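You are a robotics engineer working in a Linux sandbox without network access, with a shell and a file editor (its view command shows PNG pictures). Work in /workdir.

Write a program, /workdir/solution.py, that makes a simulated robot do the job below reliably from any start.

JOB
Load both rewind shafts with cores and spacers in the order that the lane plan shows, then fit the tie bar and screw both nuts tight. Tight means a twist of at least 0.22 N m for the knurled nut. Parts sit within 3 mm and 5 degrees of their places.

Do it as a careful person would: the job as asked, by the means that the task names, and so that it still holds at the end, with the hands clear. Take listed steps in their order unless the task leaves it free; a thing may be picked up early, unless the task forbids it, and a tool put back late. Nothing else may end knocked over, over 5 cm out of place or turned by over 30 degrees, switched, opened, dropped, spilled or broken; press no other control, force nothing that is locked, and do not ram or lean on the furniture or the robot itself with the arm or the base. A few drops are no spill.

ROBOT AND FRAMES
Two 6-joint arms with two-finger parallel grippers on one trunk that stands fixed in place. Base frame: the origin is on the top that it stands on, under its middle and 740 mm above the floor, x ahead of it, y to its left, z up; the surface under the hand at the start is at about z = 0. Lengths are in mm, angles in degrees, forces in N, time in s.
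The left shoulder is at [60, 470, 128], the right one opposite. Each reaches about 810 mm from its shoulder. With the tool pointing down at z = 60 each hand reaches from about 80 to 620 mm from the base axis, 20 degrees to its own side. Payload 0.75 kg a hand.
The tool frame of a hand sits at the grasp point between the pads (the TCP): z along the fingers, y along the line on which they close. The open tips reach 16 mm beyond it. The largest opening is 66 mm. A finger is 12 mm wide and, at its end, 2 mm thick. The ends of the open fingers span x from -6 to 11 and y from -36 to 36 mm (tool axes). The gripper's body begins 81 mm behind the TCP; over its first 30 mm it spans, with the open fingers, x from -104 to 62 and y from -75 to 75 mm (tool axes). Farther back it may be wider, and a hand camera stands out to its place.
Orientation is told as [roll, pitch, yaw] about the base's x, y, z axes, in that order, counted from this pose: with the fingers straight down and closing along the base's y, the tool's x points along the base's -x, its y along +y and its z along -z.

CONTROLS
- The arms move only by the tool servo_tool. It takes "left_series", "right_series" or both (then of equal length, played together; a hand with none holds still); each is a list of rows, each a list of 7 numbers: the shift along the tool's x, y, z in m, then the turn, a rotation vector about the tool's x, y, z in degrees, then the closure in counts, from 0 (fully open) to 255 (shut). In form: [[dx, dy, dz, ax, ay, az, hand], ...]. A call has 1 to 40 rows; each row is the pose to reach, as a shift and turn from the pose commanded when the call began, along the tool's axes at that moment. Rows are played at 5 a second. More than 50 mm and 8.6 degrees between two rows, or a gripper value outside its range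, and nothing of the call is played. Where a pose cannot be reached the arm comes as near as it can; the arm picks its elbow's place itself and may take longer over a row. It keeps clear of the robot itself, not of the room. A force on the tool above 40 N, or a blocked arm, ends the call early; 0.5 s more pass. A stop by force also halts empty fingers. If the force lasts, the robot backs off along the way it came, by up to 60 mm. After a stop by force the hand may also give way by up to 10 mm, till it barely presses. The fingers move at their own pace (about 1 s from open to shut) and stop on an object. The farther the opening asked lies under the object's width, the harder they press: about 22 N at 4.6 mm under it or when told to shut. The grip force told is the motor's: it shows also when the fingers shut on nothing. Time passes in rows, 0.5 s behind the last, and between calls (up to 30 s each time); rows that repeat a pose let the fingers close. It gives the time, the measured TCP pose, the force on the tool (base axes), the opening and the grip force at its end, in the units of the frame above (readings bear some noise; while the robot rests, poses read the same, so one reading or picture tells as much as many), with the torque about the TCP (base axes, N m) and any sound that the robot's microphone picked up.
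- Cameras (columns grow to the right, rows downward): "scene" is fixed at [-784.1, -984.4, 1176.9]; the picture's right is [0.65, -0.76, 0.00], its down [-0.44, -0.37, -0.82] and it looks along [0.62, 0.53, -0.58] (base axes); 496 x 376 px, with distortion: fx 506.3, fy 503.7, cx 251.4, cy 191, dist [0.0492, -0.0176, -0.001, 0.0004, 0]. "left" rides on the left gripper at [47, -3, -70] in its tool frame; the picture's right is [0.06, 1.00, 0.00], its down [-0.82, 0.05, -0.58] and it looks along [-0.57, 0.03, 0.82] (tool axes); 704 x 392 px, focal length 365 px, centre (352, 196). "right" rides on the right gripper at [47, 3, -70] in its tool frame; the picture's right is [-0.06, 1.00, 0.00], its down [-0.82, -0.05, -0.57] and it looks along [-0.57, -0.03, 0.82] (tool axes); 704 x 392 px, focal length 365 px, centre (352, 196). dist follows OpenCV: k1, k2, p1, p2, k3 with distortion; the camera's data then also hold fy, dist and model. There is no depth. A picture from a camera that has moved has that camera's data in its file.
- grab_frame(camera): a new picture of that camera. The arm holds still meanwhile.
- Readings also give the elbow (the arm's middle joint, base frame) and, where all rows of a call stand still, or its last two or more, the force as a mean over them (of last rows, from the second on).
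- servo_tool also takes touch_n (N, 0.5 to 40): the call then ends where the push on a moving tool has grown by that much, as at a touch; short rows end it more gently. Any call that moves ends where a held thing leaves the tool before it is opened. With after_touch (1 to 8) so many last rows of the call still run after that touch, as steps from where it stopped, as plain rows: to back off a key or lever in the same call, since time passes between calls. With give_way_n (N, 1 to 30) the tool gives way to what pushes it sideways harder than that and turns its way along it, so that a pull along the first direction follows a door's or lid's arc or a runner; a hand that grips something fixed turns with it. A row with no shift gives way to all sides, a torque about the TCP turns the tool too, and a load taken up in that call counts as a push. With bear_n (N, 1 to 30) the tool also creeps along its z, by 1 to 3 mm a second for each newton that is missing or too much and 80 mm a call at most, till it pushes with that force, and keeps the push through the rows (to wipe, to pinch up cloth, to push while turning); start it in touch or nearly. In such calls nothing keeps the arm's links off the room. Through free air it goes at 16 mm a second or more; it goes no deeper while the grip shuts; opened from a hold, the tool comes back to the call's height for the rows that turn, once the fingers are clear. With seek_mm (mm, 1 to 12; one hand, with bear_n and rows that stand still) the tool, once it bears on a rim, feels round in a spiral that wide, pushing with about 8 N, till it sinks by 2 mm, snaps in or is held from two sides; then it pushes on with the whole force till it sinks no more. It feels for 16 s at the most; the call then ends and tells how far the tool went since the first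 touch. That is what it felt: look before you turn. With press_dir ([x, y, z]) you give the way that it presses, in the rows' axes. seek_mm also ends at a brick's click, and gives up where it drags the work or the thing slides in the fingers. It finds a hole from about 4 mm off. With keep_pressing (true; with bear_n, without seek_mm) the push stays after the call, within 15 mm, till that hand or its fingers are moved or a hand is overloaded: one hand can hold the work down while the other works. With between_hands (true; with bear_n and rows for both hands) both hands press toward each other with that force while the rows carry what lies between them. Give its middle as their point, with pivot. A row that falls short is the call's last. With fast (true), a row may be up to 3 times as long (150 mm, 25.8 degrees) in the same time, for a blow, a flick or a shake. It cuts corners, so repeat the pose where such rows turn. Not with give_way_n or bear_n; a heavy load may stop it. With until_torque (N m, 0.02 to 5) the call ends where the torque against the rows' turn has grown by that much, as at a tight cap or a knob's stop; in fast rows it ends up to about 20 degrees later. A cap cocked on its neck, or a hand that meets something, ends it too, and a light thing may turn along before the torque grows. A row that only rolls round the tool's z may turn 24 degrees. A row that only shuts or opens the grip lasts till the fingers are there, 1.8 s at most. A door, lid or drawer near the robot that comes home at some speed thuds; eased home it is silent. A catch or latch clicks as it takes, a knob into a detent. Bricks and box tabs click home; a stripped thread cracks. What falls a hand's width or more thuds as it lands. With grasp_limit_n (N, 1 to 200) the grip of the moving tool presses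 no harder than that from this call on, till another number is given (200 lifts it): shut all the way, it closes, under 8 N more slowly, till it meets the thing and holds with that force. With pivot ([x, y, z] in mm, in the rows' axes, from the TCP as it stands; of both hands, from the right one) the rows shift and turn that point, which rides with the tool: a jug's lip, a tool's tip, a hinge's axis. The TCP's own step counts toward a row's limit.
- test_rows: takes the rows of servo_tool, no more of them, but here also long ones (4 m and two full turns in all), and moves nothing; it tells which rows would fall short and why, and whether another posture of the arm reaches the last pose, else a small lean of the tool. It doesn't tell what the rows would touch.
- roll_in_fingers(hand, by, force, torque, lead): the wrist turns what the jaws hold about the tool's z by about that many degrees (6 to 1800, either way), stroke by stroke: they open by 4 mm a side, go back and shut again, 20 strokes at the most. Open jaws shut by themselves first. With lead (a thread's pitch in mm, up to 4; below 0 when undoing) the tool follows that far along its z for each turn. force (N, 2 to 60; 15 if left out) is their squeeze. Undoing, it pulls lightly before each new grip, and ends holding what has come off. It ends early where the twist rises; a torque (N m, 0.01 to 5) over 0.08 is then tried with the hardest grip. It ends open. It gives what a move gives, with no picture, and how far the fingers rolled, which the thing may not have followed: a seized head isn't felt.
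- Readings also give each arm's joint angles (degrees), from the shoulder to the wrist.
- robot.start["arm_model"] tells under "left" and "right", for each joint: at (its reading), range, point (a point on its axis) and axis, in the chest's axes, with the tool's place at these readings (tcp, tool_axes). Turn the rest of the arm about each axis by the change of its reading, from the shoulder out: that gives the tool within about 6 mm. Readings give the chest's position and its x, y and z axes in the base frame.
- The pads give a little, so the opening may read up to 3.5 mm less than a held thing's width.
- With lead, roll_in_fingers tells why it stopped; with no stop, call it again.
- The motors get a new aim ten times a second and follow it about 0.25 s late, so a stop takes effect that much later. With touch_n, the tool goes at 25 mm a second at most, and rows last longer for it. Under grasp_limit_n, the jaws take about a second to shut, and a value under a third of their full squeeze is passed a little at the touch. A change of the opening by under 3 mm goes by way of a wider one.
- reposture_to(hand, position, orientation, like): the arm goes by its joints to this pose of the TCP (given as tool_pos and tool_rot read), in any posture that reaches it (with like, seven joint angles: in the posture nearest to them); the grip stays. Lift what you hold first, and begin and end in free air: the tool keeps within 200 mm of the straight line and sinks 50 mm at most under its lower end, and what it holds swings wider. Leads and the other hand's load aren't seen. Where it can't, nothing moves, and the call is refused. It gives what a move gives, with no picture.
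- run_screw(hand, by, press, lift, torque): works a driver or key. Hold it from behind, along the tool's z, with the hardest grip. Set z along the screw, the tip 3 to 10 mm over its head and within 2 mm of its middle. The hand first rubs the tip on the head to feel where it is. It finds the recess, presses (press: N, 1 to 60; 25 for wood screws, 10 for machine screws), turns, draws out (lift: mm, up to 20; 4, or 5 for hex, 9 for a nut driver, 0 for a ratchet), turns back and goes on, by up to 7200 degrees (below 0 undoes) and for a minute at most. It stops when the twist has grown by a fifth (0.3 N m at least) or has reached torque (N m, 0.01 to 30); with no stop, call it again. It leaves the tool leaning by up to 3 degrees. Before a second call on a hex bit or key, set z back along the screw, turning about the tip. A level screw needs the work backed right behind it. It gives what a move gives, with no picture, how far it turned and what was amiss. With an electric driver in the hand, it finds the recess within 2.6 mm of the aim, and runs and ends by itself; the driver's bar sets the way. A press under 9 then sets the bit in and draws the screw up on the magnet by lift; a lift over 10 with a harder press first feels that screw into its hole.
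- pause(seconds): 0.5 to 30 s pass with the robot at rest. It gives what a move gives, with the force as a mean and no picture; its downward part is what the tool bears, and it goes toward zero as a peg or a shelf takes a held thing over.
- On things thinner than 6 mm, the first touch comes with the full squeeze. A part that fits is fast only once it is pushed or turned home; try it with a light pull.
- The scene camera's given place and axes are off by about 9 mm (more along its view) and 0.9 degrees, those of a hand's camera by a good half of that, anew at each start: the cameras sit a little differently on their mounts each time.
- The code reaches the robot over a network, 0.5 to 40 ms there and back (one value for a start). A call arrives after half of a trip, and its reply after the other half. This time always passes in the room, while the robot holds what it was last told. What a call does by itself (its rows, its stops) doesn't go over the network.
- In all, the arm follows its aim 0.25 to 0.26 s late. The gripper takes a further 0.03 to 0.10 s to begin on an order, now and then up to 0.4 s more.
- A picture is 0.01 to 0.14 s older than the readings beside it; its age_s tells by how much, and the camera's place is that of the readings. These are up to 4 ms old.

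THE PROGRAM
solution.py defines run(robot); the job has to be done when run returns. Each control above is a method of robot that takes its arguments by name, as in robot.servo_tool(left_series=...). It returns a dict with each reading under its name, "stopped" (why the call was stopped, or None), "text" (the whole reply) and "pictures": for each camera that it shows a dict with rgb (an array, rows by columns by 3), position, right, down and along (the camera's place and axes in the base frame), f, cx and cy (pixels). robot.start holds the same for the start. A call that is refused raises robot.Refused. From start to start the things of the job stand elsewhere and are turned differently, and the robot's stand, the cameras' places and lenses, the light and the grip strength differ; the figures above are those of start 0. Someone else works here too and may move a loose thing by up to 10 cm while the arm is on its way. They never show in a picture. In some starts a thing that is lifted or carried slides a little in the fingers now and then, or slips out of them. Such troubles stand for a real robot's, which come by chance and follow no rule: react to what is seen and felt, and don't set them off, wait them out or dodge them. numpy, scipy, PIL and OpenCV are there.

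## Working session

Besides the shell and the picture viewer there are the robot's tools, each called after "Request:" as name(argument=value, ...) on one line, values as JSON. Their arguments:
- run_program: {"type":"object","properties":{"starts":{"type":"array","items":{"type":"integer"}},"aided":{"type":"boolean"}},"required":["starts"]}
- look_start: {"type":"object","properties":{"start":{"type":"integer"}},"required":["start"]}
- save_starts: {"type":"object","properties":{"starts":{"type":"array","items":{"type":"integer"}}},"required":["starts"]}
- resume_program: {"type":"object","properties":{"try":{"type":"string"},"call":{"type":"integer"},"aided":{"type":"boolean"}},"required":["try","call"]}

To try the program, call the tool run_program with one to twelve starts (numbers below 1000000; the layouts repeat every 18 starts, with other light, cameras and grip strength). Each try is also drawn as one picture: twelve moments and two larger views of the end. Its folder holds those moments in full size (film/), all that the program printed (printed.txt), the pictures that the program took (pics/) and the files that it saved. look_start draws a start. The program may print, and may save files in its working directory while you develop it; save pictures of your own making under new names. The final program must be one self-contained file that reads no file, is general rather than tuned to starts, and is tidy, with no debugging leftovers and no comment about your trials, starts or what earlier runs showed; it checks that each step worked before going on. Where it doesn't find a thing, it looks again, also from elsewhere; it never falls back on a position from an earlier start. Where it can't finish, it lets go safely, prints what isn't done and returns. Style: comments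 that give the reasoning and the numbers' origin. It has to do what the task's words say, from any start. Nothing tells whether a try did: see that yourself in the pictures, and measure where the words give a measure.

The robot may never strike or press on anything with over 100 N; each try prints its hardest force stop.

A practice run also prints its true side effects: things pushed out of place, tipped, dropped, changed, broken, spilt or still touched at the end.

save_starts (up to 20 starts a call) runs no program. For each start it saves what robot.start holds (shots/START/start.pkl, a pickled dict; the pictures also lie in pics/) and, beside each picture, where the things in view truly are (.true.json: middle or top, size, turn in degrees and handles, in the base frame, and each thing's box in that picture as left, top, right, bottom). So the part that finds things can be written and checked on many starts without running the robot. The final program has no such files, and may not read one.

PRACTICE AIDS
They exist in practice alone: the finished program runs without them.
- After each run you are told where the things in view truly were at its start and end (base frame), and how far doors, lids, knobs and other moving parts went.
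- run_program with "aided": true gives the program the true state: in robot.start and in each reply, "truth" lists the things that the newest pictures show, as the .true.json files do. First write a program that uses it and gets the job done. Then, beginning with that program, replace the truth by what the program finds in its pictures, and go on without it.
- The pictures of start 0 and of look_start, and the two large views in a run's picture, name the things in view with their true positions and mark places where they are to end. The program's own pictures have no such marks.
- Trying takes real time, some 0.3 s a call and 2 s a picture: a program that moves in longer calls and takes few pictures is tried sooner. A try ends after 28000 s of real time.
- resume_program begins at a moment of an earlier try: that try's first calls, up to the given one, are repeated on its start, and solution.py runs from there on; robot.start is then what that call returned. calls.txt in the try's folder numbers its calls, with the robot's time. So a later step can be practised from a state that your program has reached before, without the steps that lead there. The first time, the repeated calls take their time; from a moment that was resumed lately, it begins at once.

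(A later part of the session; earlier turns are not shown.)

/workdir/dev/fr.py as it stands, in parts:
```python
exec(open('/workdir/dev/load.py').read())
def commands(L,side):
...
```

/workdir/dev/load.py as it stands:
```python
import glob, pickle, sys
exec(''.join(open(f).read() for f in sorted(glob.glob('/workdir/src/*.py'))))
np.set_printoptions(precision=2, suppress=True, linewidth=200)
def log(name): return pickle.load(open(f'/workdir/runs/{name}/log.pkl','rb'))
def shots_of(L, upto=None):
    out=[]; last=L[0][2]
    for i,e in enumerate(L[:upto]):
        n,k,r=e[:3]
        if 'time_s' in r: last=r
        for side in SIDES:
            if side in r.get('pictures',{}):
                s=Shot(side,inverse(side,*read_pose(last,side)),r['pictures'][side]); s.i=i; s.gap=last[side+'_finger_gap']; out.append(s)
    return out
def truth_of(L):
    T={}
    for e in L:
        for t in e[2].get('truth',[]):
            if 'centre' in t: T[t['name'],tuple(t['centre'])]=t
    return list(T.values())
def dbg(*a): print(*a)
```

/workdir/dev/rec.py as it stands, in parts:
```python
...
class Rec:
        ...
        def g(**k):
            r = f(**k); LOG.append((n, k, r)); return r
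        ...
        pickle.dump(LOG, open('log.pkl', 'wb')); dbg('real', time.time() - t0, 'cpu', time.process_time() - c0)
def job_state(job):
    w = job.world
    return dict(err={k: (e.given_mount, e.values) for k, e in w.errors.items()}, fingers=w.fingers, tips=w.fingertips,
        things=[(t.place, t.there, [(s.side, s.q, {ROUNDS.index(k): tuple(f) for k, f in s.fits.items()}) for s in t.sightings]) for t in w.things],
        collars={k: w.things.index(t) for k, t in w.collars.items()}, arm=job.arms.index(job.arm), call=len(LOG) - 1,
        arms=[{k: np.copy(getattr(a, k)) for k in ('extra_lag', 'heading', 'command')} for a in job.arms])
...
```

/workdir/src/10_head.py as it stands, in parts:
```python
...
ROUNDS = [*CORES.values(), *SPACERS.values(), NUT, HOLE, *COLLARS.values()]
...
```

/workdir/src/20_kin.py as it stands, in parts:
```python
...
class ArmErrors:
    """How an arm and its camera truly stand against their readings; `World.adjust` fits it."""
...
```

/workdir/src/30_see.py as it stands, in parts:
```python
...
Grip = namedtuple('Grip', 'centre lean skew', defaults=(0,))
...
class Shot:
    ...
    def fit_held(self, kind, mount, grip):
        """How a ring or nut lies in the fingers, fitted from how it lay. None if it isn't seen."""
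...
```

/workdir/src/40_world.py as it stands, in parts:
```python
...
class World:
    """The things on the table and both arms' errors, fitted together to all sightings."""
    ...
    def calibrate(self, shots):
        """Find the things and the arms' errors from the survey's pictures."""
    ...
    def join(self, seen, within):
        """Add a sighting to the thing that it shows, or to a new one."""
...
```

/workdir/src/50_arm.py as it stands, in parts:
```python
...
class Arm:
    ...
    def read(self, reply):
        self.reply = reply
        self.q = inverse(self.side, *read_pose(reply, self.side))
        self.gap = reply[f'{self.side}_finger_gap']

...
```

```bash
cd /workdir && cat dev/b3.py; grep -v settle runs/015_start5/out.txt | cut -c1-200 | head -70
```

```text
def run(robot):
    self=Job(robot); self.get_bearings()
    for kind,shaft in ((CORES[15],'A'),(CORES[30],'B')):
        axis = self.world.collars[shaft].place
        goal = [at_height(axis, z) for z in (80, STUD_TOP_Z)]
        grip=None
        for mode in ('twist','slow'):
          for e in (1,-1,2,-2,3,-3):
            try:
                if grip is None:
                    grip, yaw = self.fetch(kind, goal, ALL_ROUND); arm=self.arm
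                    dbg('T ontable', arm.shoot().fit_held(kind, arm.errors.mount, grip), grip)
                    self.go(at_height(axis, TRAVEL_Z), hand_axes(yaw, grip.lean))
                def T(): return [(t['centre'],t['tilt']) for t in arm.reply.get('truth',[]) if 'core' in t['name'] and t['centre'][2]>60]
                grip = arm.shoot().fit_held(kind, arm.errors.mount, grip) or grip
                axes=hand_axes(yaw,grip.lean); p=at_height(axis,kind.height/2)+e*turn(Z,yaw)@X
                arm.settle(p+130*Z, axes, grip.centre); t0=T()
                if mode=='twist':
                    zs=np.arange(130,105.9,-1)
                    path=[arm.joints(p+z*Z, turn(Z,abs(wrapped(7.4*i+22,88))-22)@axes, grip.centre) for i,z in enumerate(zs)]
                    arm.follow(path,1,free=False)
                else: arm.move(p+106*Z,None,grip.centre,1.5,False)
                g2=arm.shoot().fit_held(kind, arm.errors.mount, grip)
                dbg('T',kind.name,mode,e,'lean',grip.lean,t0,T(),g2 and g2.lean-grip.lean, arm.pose(grip.centre)[0]-p-106*Z,arm.gap)
                arm.move(p+135*Z,None,grip.centre,5,False)
                grip = arm.shoot().fit_held(kind, arm.errors.mount, grip) or grip
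                if not stances(arm,goal,[yaw],grip.lean-3,[]) or (e==-3):
                    self.put_down(kind,grip,goal[0]); grip=None
            except Slipped:
                dbg('T slipped',mode,e); break
          else: continue
          break
[51 77s] [('core 15 mm', [73.4, -105.6], 7), ('nut', [365.7, 142.7], 11), ('core 30 mm', [268.6, 147.7], 12), ('core 15 mm', [177.7, -146.4], 13), ('spacer 15 mm', [260.5, -236.3], 11), ('spacer 15 mm
[53 91s] A brown 14.55
[53 91s] A blue 22.42
[53 91s] A brown 14.55
[53 91s] A red 30.91
[53 91s] A brown 21.82
[53 91s] B yellow 15.76
[53 91s] B brown 22.42
[53 91s] B yellow 15.76
[53 91s] B brown 29.7
[53 91s] B blue 21.21
[53 91s] plan core 15 mm 1.04 [ 177.74 -146.4 ] right 75 0 60
[61 107s] gripped 45.5 7.7 [ 3.47  0.21 11.87]
[62 107s] held core 15 mm [ 3.47  0.   11.87  0.13] [ 3.5  -0.06 10.65  1.  ] 397 0.4
[62 107s] T ontable Grip(centre=array([ 3.5 , -0.06, 10.65]), lean=np.float64(0.9968345745766084)) Grip(centre=array([ 3.47,  0.  , 11.87]), lean=np.float64(0.13292755569273648))
[64 110s] held core 15 mm [ 3.47  0.   11.87  0.13] [ 3.39 -0.07 10.85  1.35] 699 0.4
[71 130s] held core 15 mm [ 3.39 -0.07 10.85  1.35] [ 3.67 -0.16  9.98  8.88] 375 0.8
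[71 130s] T core 15 mm twist 1 lean 1.35 [([365.0, -60.0, 137.0], 2)] [([364.0, -62.0, 110.0], 4)] 7.53 [-0.92 -1.46 -2.12] 45.1
[73 133s] held core 15 mm [ 3.39 -0.07 10.85  1.35] [ 3.54 -0.15 11.02  4.28] 625 0.47
[74 133s] held core 15 mm [ 3.54 -0.15 11.02  4.28] [ 3.53 -0.15 11.05  4.22] 622 0.44
[88 180s] held core 15 mm [ 3.53 -0.15 11.05  4.22] [ 3.58 -0.12 10.94  3.43] 319 0.22
[88 180s] T core 15 mm twist -1 lean 4.22 [([364.0, -62.0, 138.0], 1)] [([364.0, -62.0, 109.0], 1)] -0.79 [-0.12 -0.51 -2.97] 45.1
[90 183s] held core 15 mm [ 3.53 -0.15 11.05  4.22] [ 3.43 -0.12 10.89  4.63] 613 0.36
[91 183s] held core 15 mm [ 3.43 -0.12 10.89  4.63] [ 3.43 -0.12 10.89  4.6 ] 609 0.37
[102 227s] held core 15 mm [ 3.43 -0.12 10.89  4.6 ] [ 5.58  0.1   7.62 16.57] 391 0.7
[102 227s] T core 15 mm twist 2 lean 4.6 [([365.0, -60.0, 137.0], 1)] [([364.0, -61.0, 116.0], 9)] 11.97 [ 0.08 -0.18  1.88] 44.8
[104 230s] held core 15 mm [ 3.43 -0.12 10.89  4.6 ] [ 5.45  0.07  8.3  13.69] 611 0.42
[105 230s] held core 15 mm [ 5.45  0.07  8.3  13.69] [ 5.45  0.07  8.3  13.73] 615 0.42
[116 272s] held core 15 mm [ 5.45  0.07  8.3  13.73] [ 5.41  0.03  8.41 10.04] 340 0.29
[116 272s] T core 15 mm twist -2 lean 13.73 [([363.0, -63.0, 133.0], 1)] [([364.0, -62.0, 113.0], 4)] -3.69 [0.22 0.71 1.06] 44.8
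[118 276s] held core 15 mm [ 5.45  0.07  8.3  13.73] [ 5.05  0.08  8.46 12.83] 612 0.45
[119 276s] held core 15 mm [ 5.05  0.08  8.46 12.83] [ 5.06  0.08  8.4  12.96] 611 0.45
[131 318s] held core 15 mm [ 5.06  0.08  8.4  12.96] [ 5.75  0.04  5.09 33.14] 448 0.48
[131 318s] T core 15 mm twist 3 lean 12.96 [([366.0, -59.0, 136.0], 1)] [([365.0, -60.0, 118.0], 18)] 20.18 [-0.63 -0.47  4.44] 45.1
[133 322s] held core 15 mm [ 5.06  0.08  8.4  12.96] [ 5.69 -0.01  5.64 31.46] 555 0.65
[134 322s] held core 15 mm [ 5.69 -0.01  5.64 31.46] [ 5.68 -0.01  5.65 31.45] 539 0.65
[145 359s] held core 15 mm [ 5.68 -0.01  5.65 31.45] [ 5.38 -0.06  6.58 30.71] 265 0.51
[145 359s] T core 15 mm twist -3 lean 31.45 [([363.0, -63.0, 136.0], 2)] [([364.0, -62.0, 111.0], 1)] -0.75 [0.69 1.11 0.29] 44.8
[147 362s] held core 15 mm [ 5.68 -0.01  5.65 31.45] [ 5.62  0.    5.77 32.89] 502 0.64
[148 362s] put down [230.  -50.    7.5] 90
[155 376s] plan core 15 mm 1.83 [  73.17 -105.38] right -15 0 60
[162 391s] gripped 45.9 8.5 [ 3.81  0.92 11.14]
[163 391s] held core 15 mm [ 3.81  0.   11.14 -0.2 ] [ 3.9  -0.05 11.23 -1.1 ] 417 0.52
[163 391s] T ontable Grip(centre=array([ 3.9 , -0.05, 11.23]), lean=np.float64(-1.1029878486274025)) Grip(centre=array([ 3.81,  0.  , 11.14]), lean=np.float64(-0.20194201243100074))
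[165 395s] held core 15 mm [ 3.81  0.   11.14 -0.2 ] [ 3.98  0.01 11.04  0.82] 691 0.52
[169 405s] held core 15 mm [ 3.98  0.01 11.04  0.82] [ 5.48  0.02  6.89 13.2 ] 399 0.68
[169 405s] T core 15 mm slow 1 lean 0.82 [([365.0, -61.0, 136.0], 1)] [([364.0, -61.0, 116.0], 10)] 12.38 [-0.06  0.17  0.79] 44.8
[171 409s] held core 15 mm [ 3.98  0.01 11.04  0.82] [ 5.29 -0.    7.65 10.33] 634 0.44
[172 409s] held core 15 mm [ 5.29 -0.    7.65 10.33] [ 5.3   0.    7.62 10.38] 620 0.43
[179 422s] held core 15 mm [ 5.3   0.    7.62 10.38] [ 5.31 -0.01  7.65 10.1 ] 340 0.27
[179 422s] T core 15 mm slow -1 lean 10.38 [([364.0, -62.0, 137.0], 1)] [([364.0, -62.0, 111.0], 1)] -0.29 [-0.25 -0.1  -0.8 ] 44.8
[181 426s] held core 15 mm [ 5.3   0.    7.62 10.38] [ 5.24  0.01  7.59 10.81] 596 0.38
[182 426s] held core 15 mm [ 5.24  0.01  7.59 10.81] [ 5.24  0.    7.6  10.78] 609 0.38
[195 445s] held core 15 mm [ 5.24  0.    7.6  10.78] [ 4.55  0.    4.78 34.74] 322 0.37
[195 445s] T core 15 mm slow 2 lean 10.78 [([366.0, -60.0, 138.0], 0)] [([366.0, -59.0, 119.0], 24)] 23.96 [0.39 0.46 4.18] 45.1
[197 448s] held core 15 mm [ 5.24  0.    7.6  10.78] [ 5.    0.08  3.73 36.35] 474 0.74
[198 448s] held core 15 mm [ 5.    0.08  3.73 36.35] [ 5.    0.08  3.74 36.35] 480 0.73
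[203 460s] held core 15 mm [ 5.    0.08  3.74 36.35] [ 4.35 -0.01  5.02 34.6 ] 294 0.42
[203 460s] T core 15 mm slow -2 lean 36.35 [([363.0, -62.0, 135.0], 2)] [([364.0, -62.0, 113.0], 2)] -1.75 [-0.28  0.23  2.28] 44.8
[205 463s] held core 15 mm [ 5.    0.08  3.74 36.35] [ 4.62  0.08  4.21 36.91] 393 0.76
[206 463s] held core 15 mm [ 4.62  0.08  4.21 36.91] [ 4.47  0.04  4.54 36.52] 377 0.74
[210 471s] T core 15 mm slow 3 lean 36.52 [([366.0, -58.0, 136.0], 1)] [([367.0, -58.0, 119.0], 29)] None [0.14 0.16 5.16] 44.8
[218 484s] held core 15 mm [ 4.47  0.04  4.54 36.52] [ 3.71  0.    2.51 27.29] 220 0.23
[218 484s] T core 15 mm slow -3 lean 36.52 [([364.0, -62.0, 139.0], 27)] [([363.0, -63.0, 117.0], 10)] -9.23 [0.91 1.32 3.6 ] 44.8
[220 488s] held core 15 mm [ 4.47  0.04  4.54 36.52] [ 3.19  0.07  2.48 32.48] 376 0.74
[221 488s] put down [255.   50.    7.5] 75
[228 502s] plan core 30 mm 7.64 [268.86 147.54] right 75 24 45
[235 515s] gripped 45.1 7.3 [ 3.06 -0.36 15.66]
[236 515s] held core 30 mm [ 3.06 -0.   15.66 23.91] [ 4.11 -0.03 13.28 23.06] 379 0.26
[236 515s] T ontable Grip(centre=array([ 4.11, -0.03, 13.28]), lean=np.float64(23.06103765848656)) Grip(centre=array([ 3.06, -0.  , 15.66]), lean=np.float64(23.90902331443772))
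```

```bash
cd /workdir && cat > dev/t5.py <<'EOF'
exec(open('/workdir/dev/load.py').read())
import re
exec(open('/workdir/dev/rec.py').read().split('def job_state')[1].join(['def job_state','']))
def dbg(*a): 
    global last; last=a
for name in sys.argv[1:]:
    L=log(name); S=pickle.load(open(f'/workdir/runs/{name}/state0.pkl','rb'))
    E={k: ArmErrors(k,*m,v) for k,(m,v) in S['err'].items()}
    shots={s.i:s for s in shots_of(L)}
    lines=[l for l in open(f'/workdir/runs/{name}/out.txt') if 'settle' not in l]
    for a,b in zip(lines,lines[1:]):
        if 'lowered 106' in a and 'held' in b:
            i=int(b[1:].split()[0]); kind=[k for k in ROUNDS if k.name in b][0]
            before=np.array(re.findall(r'\[([^\]]*)\]',b)[1].split(),float)
            s=shots[i]; g=Grip(before[:3],before[3])
            prev=shots[max(j for j in shots if j<i)]
            g0=prev.fit_held(kind._replace(inner=0),E[s.side].mount,g)
            g1=s.fit_held(kind._replace(inner=0),E[s.side].mount,g)
            print(name,i,kind.name,a[a.index('[(') if '[(' in a else -3:].strip(), 'lean %.1f'%g.lean,'free %.1f'%(g0.lean-g.lean) if g0 else None,'on %.1f'%(g1.lean-g.lean) if g1 else None, g1 and g1.centre-g.centre, last[-2],round(last[-1],2))
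EOF
python3 dev/t5.py 016_start2 016_start3 016_start12 016_start13 016_start15 016_start16
```

```text
016_start2 71 core 15 mm [([364.0, 38.0, 120.0], 2)] lean -1.7 free -1.0 on -0.9 [0.14 0.05 0.04] 363 0.26
016_start2 78 core 15 mm [([364.0, 38.0, 119.0], 1)] lean -1.5 free -1.1 on -1.1 [0.15 0.02 0.05] 365 0.31
016_start2 89 core 15 mm [([363.0, 40.0, 119.0], 17)] lean -1.4 free -1.3 on -17.9 [-1.27  0.06 -0.01] 359 0.39
016_start3 83 core 15 mm [([364.0, 38.0, 117.0], 1)] lean 0.1 free -0.6 on -0.5 [ 0.15 -0.01 -0.1 ] 175 0.29
016_start3 92 core 15 mm [([365.0, 37.0, 123.0], 1)] lean 0.2 free -0.7 on -0.1 [ 0.2  -0.06 -0.14] 246 0.31
016_start3 98 core 15 mm [([364.0, 38.0, 122.0], 1)] lean 1.1 free -0.8 on -0.9 [ 0.11 -0.04  0.01] 247 0.34
016_start3 104 core 15 mm [([364.0, 38.0, 117.0], 2)] lean 1.1 free -0.9 on -0.7 [ 0.12 -0.02 -0.04] 192 0.33
016_start3 123 spacer 15 mm [([363.0, -78.0, 112.0], 1)] lean 0.5 free -1.4 on -1.5 [-0.02 -0.02  0.34] 316 0.3
016_start3 129 spacer 15 mm [([364.0, -79.0, 112.0], 0)] lean 0.3 free -1.5 on -1.4 [-0.03 -0.01  0.35] 310 0.3
016_start3 139 spacer 15 mm [([364.0, -79.0, 113.0], 1)] lean 0.4 free -1.5 on -1.5 [-0.04 -0.02  0.33] 315 0.31
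016_start3 145 spacer 15 mm [([363.0, -79.0, 118.0], 15)] lean 0.4 free -1.5 on -11.6 [ 0.03  0.06 -0.85] 368 0.52
016_start12 69 core 15 mm [([364.0, -62.0, 113.0], 2)] lean 0.2 free -1.2 on -1.2 [0.09 0.01 0.07] 340 0.26
016_start12 87 spacer 15 mm [([363.0, -178.0, 113.0], 1)] lean 0.9 free -1.4 on -1.7 [0.   0.03 0.39] 325 0.35
016_start12 95 spacer 15 mm [([364.0, -179.0, 115.0], 8)] lean 0.8 free -1.7 on -9.0 [-0.01  0.    0.21] 344 0.46
016_start12 101 spacer 15 mm [([363.0, -178.0, 115.0], 7)] lean -6.0 free -2.2 on -6.1 [-0.03  0.07  0.29] 324 0.65
016_start12 107 spacer 15 mm [([363.0, -179.0, 117.0], 9)] lean -10.3 free -2.4 on -7.3 [-0.13  0.03  0.19] 359 0.39
016_start13 70 core 15 mm [([314.0, 88.0, 116.0], 1)] lean 0.9 free -1.4 on -1.5 [0.09 0.03 0.17] 325 0.23
016_start13 77 core 15 mm [([314.0, 88.0, 112.0], 2)] lean 0.9 free -1.4 on -1.1 [0.07 0.04 0.13] 307 0.26
016_start13 99 spacer 15 mm [([314.0, -28.0, 109.0], 1)] lean 0.2 free -1.3 on -1.0 [ 0.07 -0.07  0.22] 290 0.29
016_start13 120 spacer 22 mm [([314.0, 88.0, 118.0], 1)] lean 1.1 free -1.6 on -1.5 [0.02 0.   0.29] 401 0.31
016_start13 130 spacer 22 mm [([314.0, 88.0, 116.0], 2)] lean 1.1 free -1.6 on -1.6 [ 0.03 -0.01  0.27] 405 0.32
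016_start13 136 spacer 22 mm [([314.0, 88.0, 117.0], 2)] lean 1.1 free -1.6 on -1.5 [0.03 0.01 0.28] 398 0.29
016_start13 142 spacer 22 mm [([314.0, 89.0, 117.0], 1)] lean 1.0 free -1.6 on -1.6 [0.03 0.   0.28] 398 0.29
016_start15 70 core 15 mm [([314.0, -12.0, 111.0], 2)] lean 8.9 free -1.4 on -1.6 [-0.1   0.09  0.32] 326 0.23
016_start15 91 spacer 15 mm [([314.0, -128.0, 113.0], 0)] lean 0.9 free -1.2 on -1.9 [ 0.09 -0.1   0.37] 251 0.32
016_start15 98 spacer 15 mm [([314.0, -128.0, 113.0], 0)] lean 0.9 free -1.6 on -1.8 [ 0.14 -0.06  0.3 ] 246 0.37
016_start15 109 spacer 15 mm [([314.0, -128.0, 113.0], 2)] lean 1.0 free -1.3 on -2.3 [ 0.09 -0.11  0.51] 250 0.35
016_start15 132 spacer 22 mm [([314.0, -12.0, 114.0], 1)] lean 0.6 free -1.1 on -1.2 [ 0.01 -0.02  0.24] 233 0.3
016_start15 140 spacer 22 mm [([314.0, -12.0, 113.0], 0)] lean 0.6 free -1.1 on -1.3 [ 0.01 -0.03  0.26] 228 0.33
016_start15 146 spacer 22 mm [([314.0, -13.0, 123.0], 2)] lean 0.5 free -1.0 on -0.9 [ 0.13 -0.01  0.09] 276 0.28
016_start15 152 spacer 22 mm [([314.0, -12.0, 116.0], 1)] lean 0.6 free -2.0 on -1.3 [ 0.04 -0.03  0.22] 250 0.32
016_start16 68 core 15 mm [([364.0, -12.0, 111.0], 1)] lean 17.1 free -1.3 on -0.6 [-0.07  0.07  0.37] 314 0.18
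016_start16 86 spacer 15 mm [([364.0, -128.0, 110.0], 1)] lean 1.1 free -1.3 on -1.4 [-0.03 -0.02  0.33] 352 0.38
016_start16 105 spacer 22 mm [([364.0, -12.0, 116.0], 1)] lean 16.9 free -0.9 on -0.8 [-0.03 -0.04  0.35] 257 0.34
016_start16 125 core 22 mm [([364.0, -128.0, 115.0], 1)] lean 1.0 free -1.6 on -1.8 [0.06 0.09 0.24] 339 0.24
016_start16 132 core 22 mm [([363.0, -129.0, 119.0], 8)] lean 1.4 free -1.7 on -8.0 [ 0.38  0.16 -0.35] 383 0.27
016_start16 155 core 15 mm [([364.0, -12.0, 111.0], 2)] lean 16.8 free -0.9 on -0.5 [-0.08  0.08  0.36] 296 0.26
016_start16 174 spacer 15 mm [([364.0, -128.0, 112.0], 1)] lean 1.0 free -1.3 on -1.1 [-0.11  0.03  0.4 ] 365 0.35
016_start16 183 spacer 15 mm [([364.0, -128.0, 113.0], 1)] lean 1.0 free -1.2 on -1.1 [-0.11  0.02  0.37] 363 0.34
016_start16 190 spacer 15 mm [([364.0, -128.0, 115.0], 2)] lean 1.1 free -1.3 on -1.3 [-0.11  0.03  0.41] 373 0.32
016_start16 196 spacer 15 mm [([364.0, -128.0, 116.0], 4)] lean 1.3 free -1.8 on -3.2 [-0.1   0.01  0.49] 394 0.31
```

```bash
cd /workdir && cat > dev/t6.py <<'EOF'
exec(open('/workdir/dev/load.py').read())
import re
def dbg(*a): 
    global last; last=a
for name in sys.argv[1:]:
    L=log(name); W=World(L[0][2]); sh=shots_of(L); W.calibrate([s for s in sh if 0<s.i<=51]); E=W.errors
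    shots={s.i:s for s in sh}
    lines=[l for l in open(f'/workdir/runs/{name}/out.txt') if 'settle' not in l]
    for a,b in zip(lines,lines[1:]):
        if 'held' in b and 'STOP' not in b:
            i=int(b[1:].split()[0]); kind=[k for k in ROUNDS if k.name in b][0]
            before,after=[np.array(x.split(),float) for x in re.findall(r'\[([^\]]*)\]',b)[1:3]]
            s=shots[i]; g=Grip(before[:3],before[3])
            g1=s.fit_held(kind._replace(inner=0),E[s.side].mount,g)
            print(name,i,kind.name,before,after,b.split()[-2:],'|',g1 and np.r_[g1.centre,g1.lean]-after, last[-2],round(last[-1],2))
EOF
python3 dev/t6.py 015_start5 | cut -c12-
```

```text
62 core 15 mm [ 3.47  0.   11.87  0.13] [ 3.5  -0.06 10.65  1.  ] ['397', '0.4'] | [-0.09 -0.05  0.36 -1.27] 351 0.31
64 core 15 mm [ 3.47  0.   11.87  0.13] [ 3.39 -0.07 10.85  1.35] ['699', '0.4'] | [-0.   -0.03  0.21 -1.2 ] 380 0.29
71 core 15 mm [ 3.39 -0.07 10.85  1.35] [ 3.67 -0.16  9.98  8.88] ['375', '0.8'] | [-0.22 -0.01  1.08 -4.38] 327 0.21
73 core 15 mm [ 3.39 -0.07 10.85  1.35] [ 3.54 -0.15 11.02  4.28] ['625', '0.47'] | [-0.08 -0.01  0.05 -0.41] 384 0.23
74 core 15 mm [ 3.54 -0.15 11.02  4.28] [ 3.53 -0.15 11.05  4.22] ['622', '0.44'] | [-0.08 -0.01  0.02 -0.3 ] 386 0.21
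88 core 15 mm [ 3.53 -0.15 11.05  4.22] [ 3.58 -0.12 10.94  3.43] ['319', '0.22'] | [-0.1  -0.03  0.12  0.03] 320 0.22
90 core 15 mm [ 3.53 -0.15 11.05  4.22] [ 3.43 -0.12 10.89  4.63] ['613', '0.36'] | [-0.06 -0.02  0.21 -0.96] 385 0.2
91 core 15 mm [ 3.43 -0.12 10.89  4.63] [ 3.43 -0.12 10.89  4.6 ] ['609', '0.37'] | [-0.06 -0.02  0.22 -1.  ] 384 0.2
102 core 15 mm [ 3.43 -0.12 10.89  4.6 ] [ 5.58  0.1   7.62 16.57] ['391', '0.7'] | [-0.3  -0.07  0.83 -2.06] 337 0.28
104 core 15 mm [ 3.43 -0.12 10.89  4.6 ] [ 5.45  0.07  8.3  13.69] ['611', '0.42'] | [-0.11 -0.05  0.17 -0.58] 381 0.28
105 core 15 mm [ 5.45  0.07  8.3  13.69] [ 5.45  0.07  8.3  13.73] ['615', '0.42'] | [-0.12 -0.05  0.17 -0.57] 386 0.28
116 core 15 mm [ 5.45  0.07  8.3  13.73] [ 5.41  0.03  8.41 10.04] ['340', '0.29'] | [-0.11 -0.02  0.12  0.05] 341 0.31
118 core 15 mm [ 5.45  0.07  8.3  13.73] [ 5.05  0.08  8.46 12.83] ['612', '0.45'] | [-0.08 -0.05  0.09 -0.2 ] 388 0.24
119 core 15 mm [ 5.05  0.08  8.46 12.83] [ 5.06  0.08  8.4  12.96] ['611', '0.45'] | [-0.09 -0.05  0.14 -0.33] 390 0.26
131 core 15 mm [ 5.06  0.08  8.4  12.96] [ 5.75  0.04  5.09 33.14] ['448', '0.48'] | [-0.35 -0.08  0.71 -0.77] 336 0.33
133 core 15 mm [ 5.06  0.08  8.4  12.96] [ 5.69 -0.01  5.64 31.46] ['555', '0.65'] | [-0.48 -0.07  0.86 -1.31] 370 0.35
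134 core 15 mm [ 5.69 -0.01  5.64 31.46] [ 5.68 -0.01  5.65 31.45] ['539', '0.65'] | [-0.45 -0.07  0.84 -1.28] 360 0.38
145 core 15 mm [ 5.68 -0.01  5.65 31.45] [ 5.38 -0.06  6.58 30.71] ['265', '0.51'] | [-0.11 -0.03  0.12  0.03] 265 0.51
147 core 15 mm [ 5.68 -0.01  5.65 31.45] [ 5.62  0.    5.77 32.89] ['502', '0.64'] | [-0.41 -0.07  0.84 -1.08] 367 0.42
163 core 15 mm [ 3.81  0.   11.14 -0.2 ] [ 3.9  -0.05 11.23 -1.1 ] ['417', '0.52'] | [-0.4  -0.05  0.64 -1.  ] 360 0.45
165 core 15 mm [ 3.81  0.   11.14 -0.2 ] [ 3.98  0.01 11.04  0.82] ['691', '0.52'] | [-0.32 -0.09  0.65 -1.54] 389 0.31
169 core 15 mm [ 3.98  0.01 11.04  0.82] [ 5.48  0.02  6.89 13.2 ] ['399', '0.68'] | [-0.58 -0.13  1.16 -2.12] 341 0.28
171 core 15 mm [ 3.98  0.01 11.04  0.82] [ 5.29 -0.    7.65 10.33] ['634', '0.44'] | [-0.41 -0.1   0.48 -0.35] 395 0.29
172 core 15 mm [ 5.29 -0.    7.65 10.33] [ 5.3   0.    7.62 10.38] ['620', '0.43'] | [-0.42 -0.1   0.51 -0.41] 392 0.29
179 core 15 mm [ 5.3   0.    7.62 10.38] [ 5.31 -0.01  7.65 10.1 ] ['340', '0.27'] | [-0.44 -0.09  0.52  0.07] 339 0.25
181 core 15 mm [ 5.3   0.    7.62 10.38] [ 5.24  0.01  7.59 10.81] ['596', '0.38'] | [-0.42 -0.1   0.61 -0.63] 386 0.25
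182 core 15 mm [ 5.24  0.01  7.59 10.81] [ 5.24  0.    7.6  10.78] ['609', '0.38'] | [-0.43 -0.1   0.61 -0.6 ] 391 0.25
195 core 15 mm [ 5.24  0.    7.6  10.78] [ 4.55  0.    4.78 34.74] ['322', '0.37'] | [-0.64 -0.12  0.88 -0.37] 330 0.45
197 core 15 mm [ 5.24  0.    7.6  10.78] [ 5.    0.08  3.73 36.35] ['474', '0.74'] | [-1.06 -0.19  1.75 -1.32] 348 0.31
198 core 15 mm [ 5.    0.08  3.73 36.35] [ 5.    0.08  3.74 36.35] ['480', '0.73'] | [-1.04 -0.18  1.71 -1.3 ] 353 0.31
203 core 15 mm [ 5.    0.08  3.74 36.35] [ 4.35 -0.01  5.02 34.6 ] ['294', '0.42'] | [-0.47 -0.09  0.56  0.03] 294 0.4
205 core 15 mm [ 5.    0.08  3.74 36.35] [ 4.62  0.08  4.21 36.91] ['393', '0.76'] | [-0.87 -0.18  1.47 -1.03] 323 0.37
206 core 15 mm [ 4.62  0.08  4.21 36.91] [ 4.47  0.04  4.54 36.52] ['377', '0.74'] | [-0.7  -0.14  1.11 -0.62] 325 0.43
218 core 15 mm [ 4.47  0.04  4.54 36.52] [ 3.71  0.    2.51 27.29] ['220', '0.23'] | [-0.45 -0.09  0.52  0.08] 220 0.24
220 core 15 mm [ 4.47  0.04  4.54 36.52] [ 3.19  0.07  2.48 32.48] ['376', '0.74'] | [-0.88 -0.15 -0.28 -4.34] 151 0.56
236 core 30 mm [ 3.06 -0.   15.66 23.91] [ 4.11 -0.03 13.28 23.06] ['379', '0.26'] | [-0.5  -0.09  0.62  0.11] 379 0.26
238 core 30 mm [ 3.06 -0.   15.66 23.91] [ 4.17 -0.04 12.81 25.02] ['459', '0.43'] | [-0.51 -0.1   0.91 -1.03] 410 0.31
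253 core 30 mm [ 4.17 -0.04 12.81 25.02] [ 4.64  0.12 12.85 30.05] ['384', '0.38'] | [-0.5  -0.09  0.62  0.1 ] 384 0.39
255 core 30 mm [ 4.17 -0.04 12.81 25.02] [ 4.61  0.08 13.02 28.87] ['416', '0.47'] | [-0.49 -0.08  0.62  0.11] 416 0.48
256 core 30 mm [ 4.61  0.08 13.02 28.87] [ 4.62  0.08 13.01 28.89] ['412', '0.46'] | [-0.5  -0.09  0.62  0.11] 412 0.46
267 core 30 mm [ 4.62  0.08 13.01 28.89] [ 8.48  0.05 17.95 27.67] ['424', '0.37'] | [-0.48 -0.09  0.81 -0.82] 408 0.3
269 core 30 mm [ 4.62  0.08 13.01 28.89] [ 8.49  0.05 17.83 27.74] ['478', '0.41'] | [-0.48 -0.09  0.9  -0.89] 459 0.27
270 core 30 mm [ 8.49  0.05 17.83 27.74] [ 8.49  0.04 17.95 27.34] ['467', '0.35'] | [-0.48 -0.09  0.78 -0.48] 459 0.27
278 core 30 mm [ 8.49  0.04 17.95 27.34] [ 9.51  0.1  17.1  33.47] ['421', '0.27'] | [-0.48 -0.08  0.61  0.1 ] 421 0.28
280 core 30 mm [ 8.49  0.04 17.95 27.34] [ 9.29  0.09 17.48 31.28] ['457', '0.32'] | [-0.48 -0.08  0.61  0.11] 457 0.33
281 core 30 mm [ 9.29  0.09 17.48 31.28] [ 9.29  0.09 17.47 31.32] ['450', '0.31'] | [-0.48 -0.08  0.62  0.11] 450 0.32
290 core 30 mm [ 9.29  0.09 17.47 31.32] [ 9.13  0.08 17.77 28.81] ['429', '0.36'] | [-0.48 -0.1   0.78 -0.62] 420 0.32
292 core 30 mm [ 9.29  0.09 17.47 31.32] [ 9.12  0.06 17.61 28.66] ['426', '0.45'] | [-0.48 -0.1   0.89 -0.91] 411 0.35
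293 core 30 mm [ 9.12  0.06 17.61 28.66] [ 9.11  0.06 17.62 28.76] ['438', '0.47'] | [-0.48 -0.1   0.91 -1.  ] 417 0.37
300 core 30 mm [ 9.11  0.06 17.62 28.76] [10.76  0.07 15.63 38.98] ['433', '0.32'] | [-0.49 -0.08  0.61  0.1 ] 433 0.31
302 core 30 mm [ 9.11  0.06 17.62 28.76] [10.47  0.1  16.15 36.88] ['439', '0.32'] | [-0.49 -0.09  0.61  0.11] 439 0.33
303 core 30 mm [10.47  0.1  16.15 36.88] [10.96  0.09 16.77 33.5 ] ['348', '0.83'] | [-0.4  -0.08  0.64 -0.22] 344 0.82
312 core 30 mm [10.96  0.09 16.77 33.5 ] [ 9.73  0.08 17.19 28.86] ['434', '0.37'] | [-0.48 -0.1   0.81 -0.73] 425 0.29
314 core 30 mm [10.96  0.09 16.77 33.5 ] [ 9.48  0.06 17.71 27.52] ['445', '0.42'] | [-0.48 -0.09  0.76 -0.55] 431 0.34
330 core 30 mm [ 2.94  0.   13.57  0.03] [ 3.3   0.06 12.73 -0.02] ['392', '0.21'] | [-0.56 -0.14  0.73  0.07] 392 0.21
332 core 30 mm [ 2.94  0.   13.57  0.03] [ 3.08  0.05 12.87  0.74] ['671', '0.38'] | [-0.29 -0.1   0.57 -1.31] 401 0.31
336 core 30 mm [ 3.08  0.05 12.87  0.74] [ 3.58  0.06 12.64  6.71] ['472', '0.29'] | [-0.4  -0.11  0.73 -1.13] 376 0.25
338 core 30 mm [ 3.08  0.05 12.87  0.74] [ 3.47  0.07 12.65  7.49] ['571', '0.48'] | [-0.31 -0.14  0.7  -1.72] 398 0.3
339 core 30 mm [ 3.47  0.07 12.65  7.49] [ 3.47  0.06 12.64  7.56] ['554', '0.47'] | [-0.31 -0.13  0.69 -1.76] 394 0.3
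345 core 30 mm [ 3.47  0.06 12.64  7.56] [ 3.59  0.06 12.67  7.21] ['493', '0.29'] | [-0.4  -0.11  0.74 -1.14] 402 0.26
347 core 30 mm [ 3.47  0.06 12.64  7.56] [ 3.5   0.08 12.67  7.98] ['588', '0.47'] | [-0.28 -0.11  0.71 -1.98] 405 0.24
348 core 30 mm [ 3.5   0.08 12.67  7.98] [ 3.48  0.07 12.67  8.07] ['586', '0.45'] | [-0.26 -0.11  0.72 -2.12] 408 0.26
351 core 30 mm [ 3.48  0.07 12.67  8.07] [ 4.22  0.06 11.9  18.92] ['418', '0.41'] | [-0.52 -0.13  0.89 -0.87] 393 0.35
353 core 30 mm [ 3.48  0.07 12.67  8.07] [ 4.08  0.09 12.22 17.05] ['546', '0.41'] | [-0.46 -0.13  0.96 -1.61] 410 0.3
354 core 30 mm [ 4.08  0.09 12.22 17.05] [ 4.08  0.08 12.22 17.03] ['563', '0.43'] | [-0.46 -0.13  0.96 -1.58] 414 0.31
358 core 30 mm [ 4.08  0.08 12.22 17.03] [ 4.11  0.08 12.19 16.58] ['414', '0.43'] | [-0.48 -0.14  0.91 -1.17] 402 0.35
360 core 30 mm [ 4.08  0.08 12.22 17.03] [ 4.09  0.12 12.23 17.13] ['563', '0.45'] | [-0.47 -0.15  0.96 -1.7 ] 427 0.3
361 core 30 mm [ 4.09  0.12 12.23 17.13] [ 4.09  0.12 12.22 17.15] ['553', '0.46'] | [-0.47 -0.15  0.97 -1.73] 425 0.3
365 core 30 mm [ 4.09  0.12 12.22 17.15] [ 4.73  0.09 11.31 33.99] ['434', '0.38'] | [-0.58 -0.13  0.73  0.12] 434 0.39
367 core 30 mm [ 4.09  0.12 12.22 17.15] [ 4.54  0.11 11.74 31.67] ['416', '0.41'] | [-0.58 -0.14  0.74  0.11] 416 0.42
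368 core 30 mm [ 4.54  0.11 11.74 31.67] [ 4.54  0.11 11.73 31.69] ['416', '0.42'] | [-0.57 -0.13  0.73  0.13] 415 0.42
372 core 30 mm [ 4.54  0.11 11.73 31.69] [ 4.37  0.09 11.76 29.07] ['359', '0.4'] | [-0.57 -0.14  0.72  0.12] 359 0.41
374 core 30 mm [ 4.54  0.11 11.73 31.69] [ 4.41  0.09 11.66 29.09] ['427', '0.48'] | [-0.57 -0.14  0.73  0.12] 427 0.48
```

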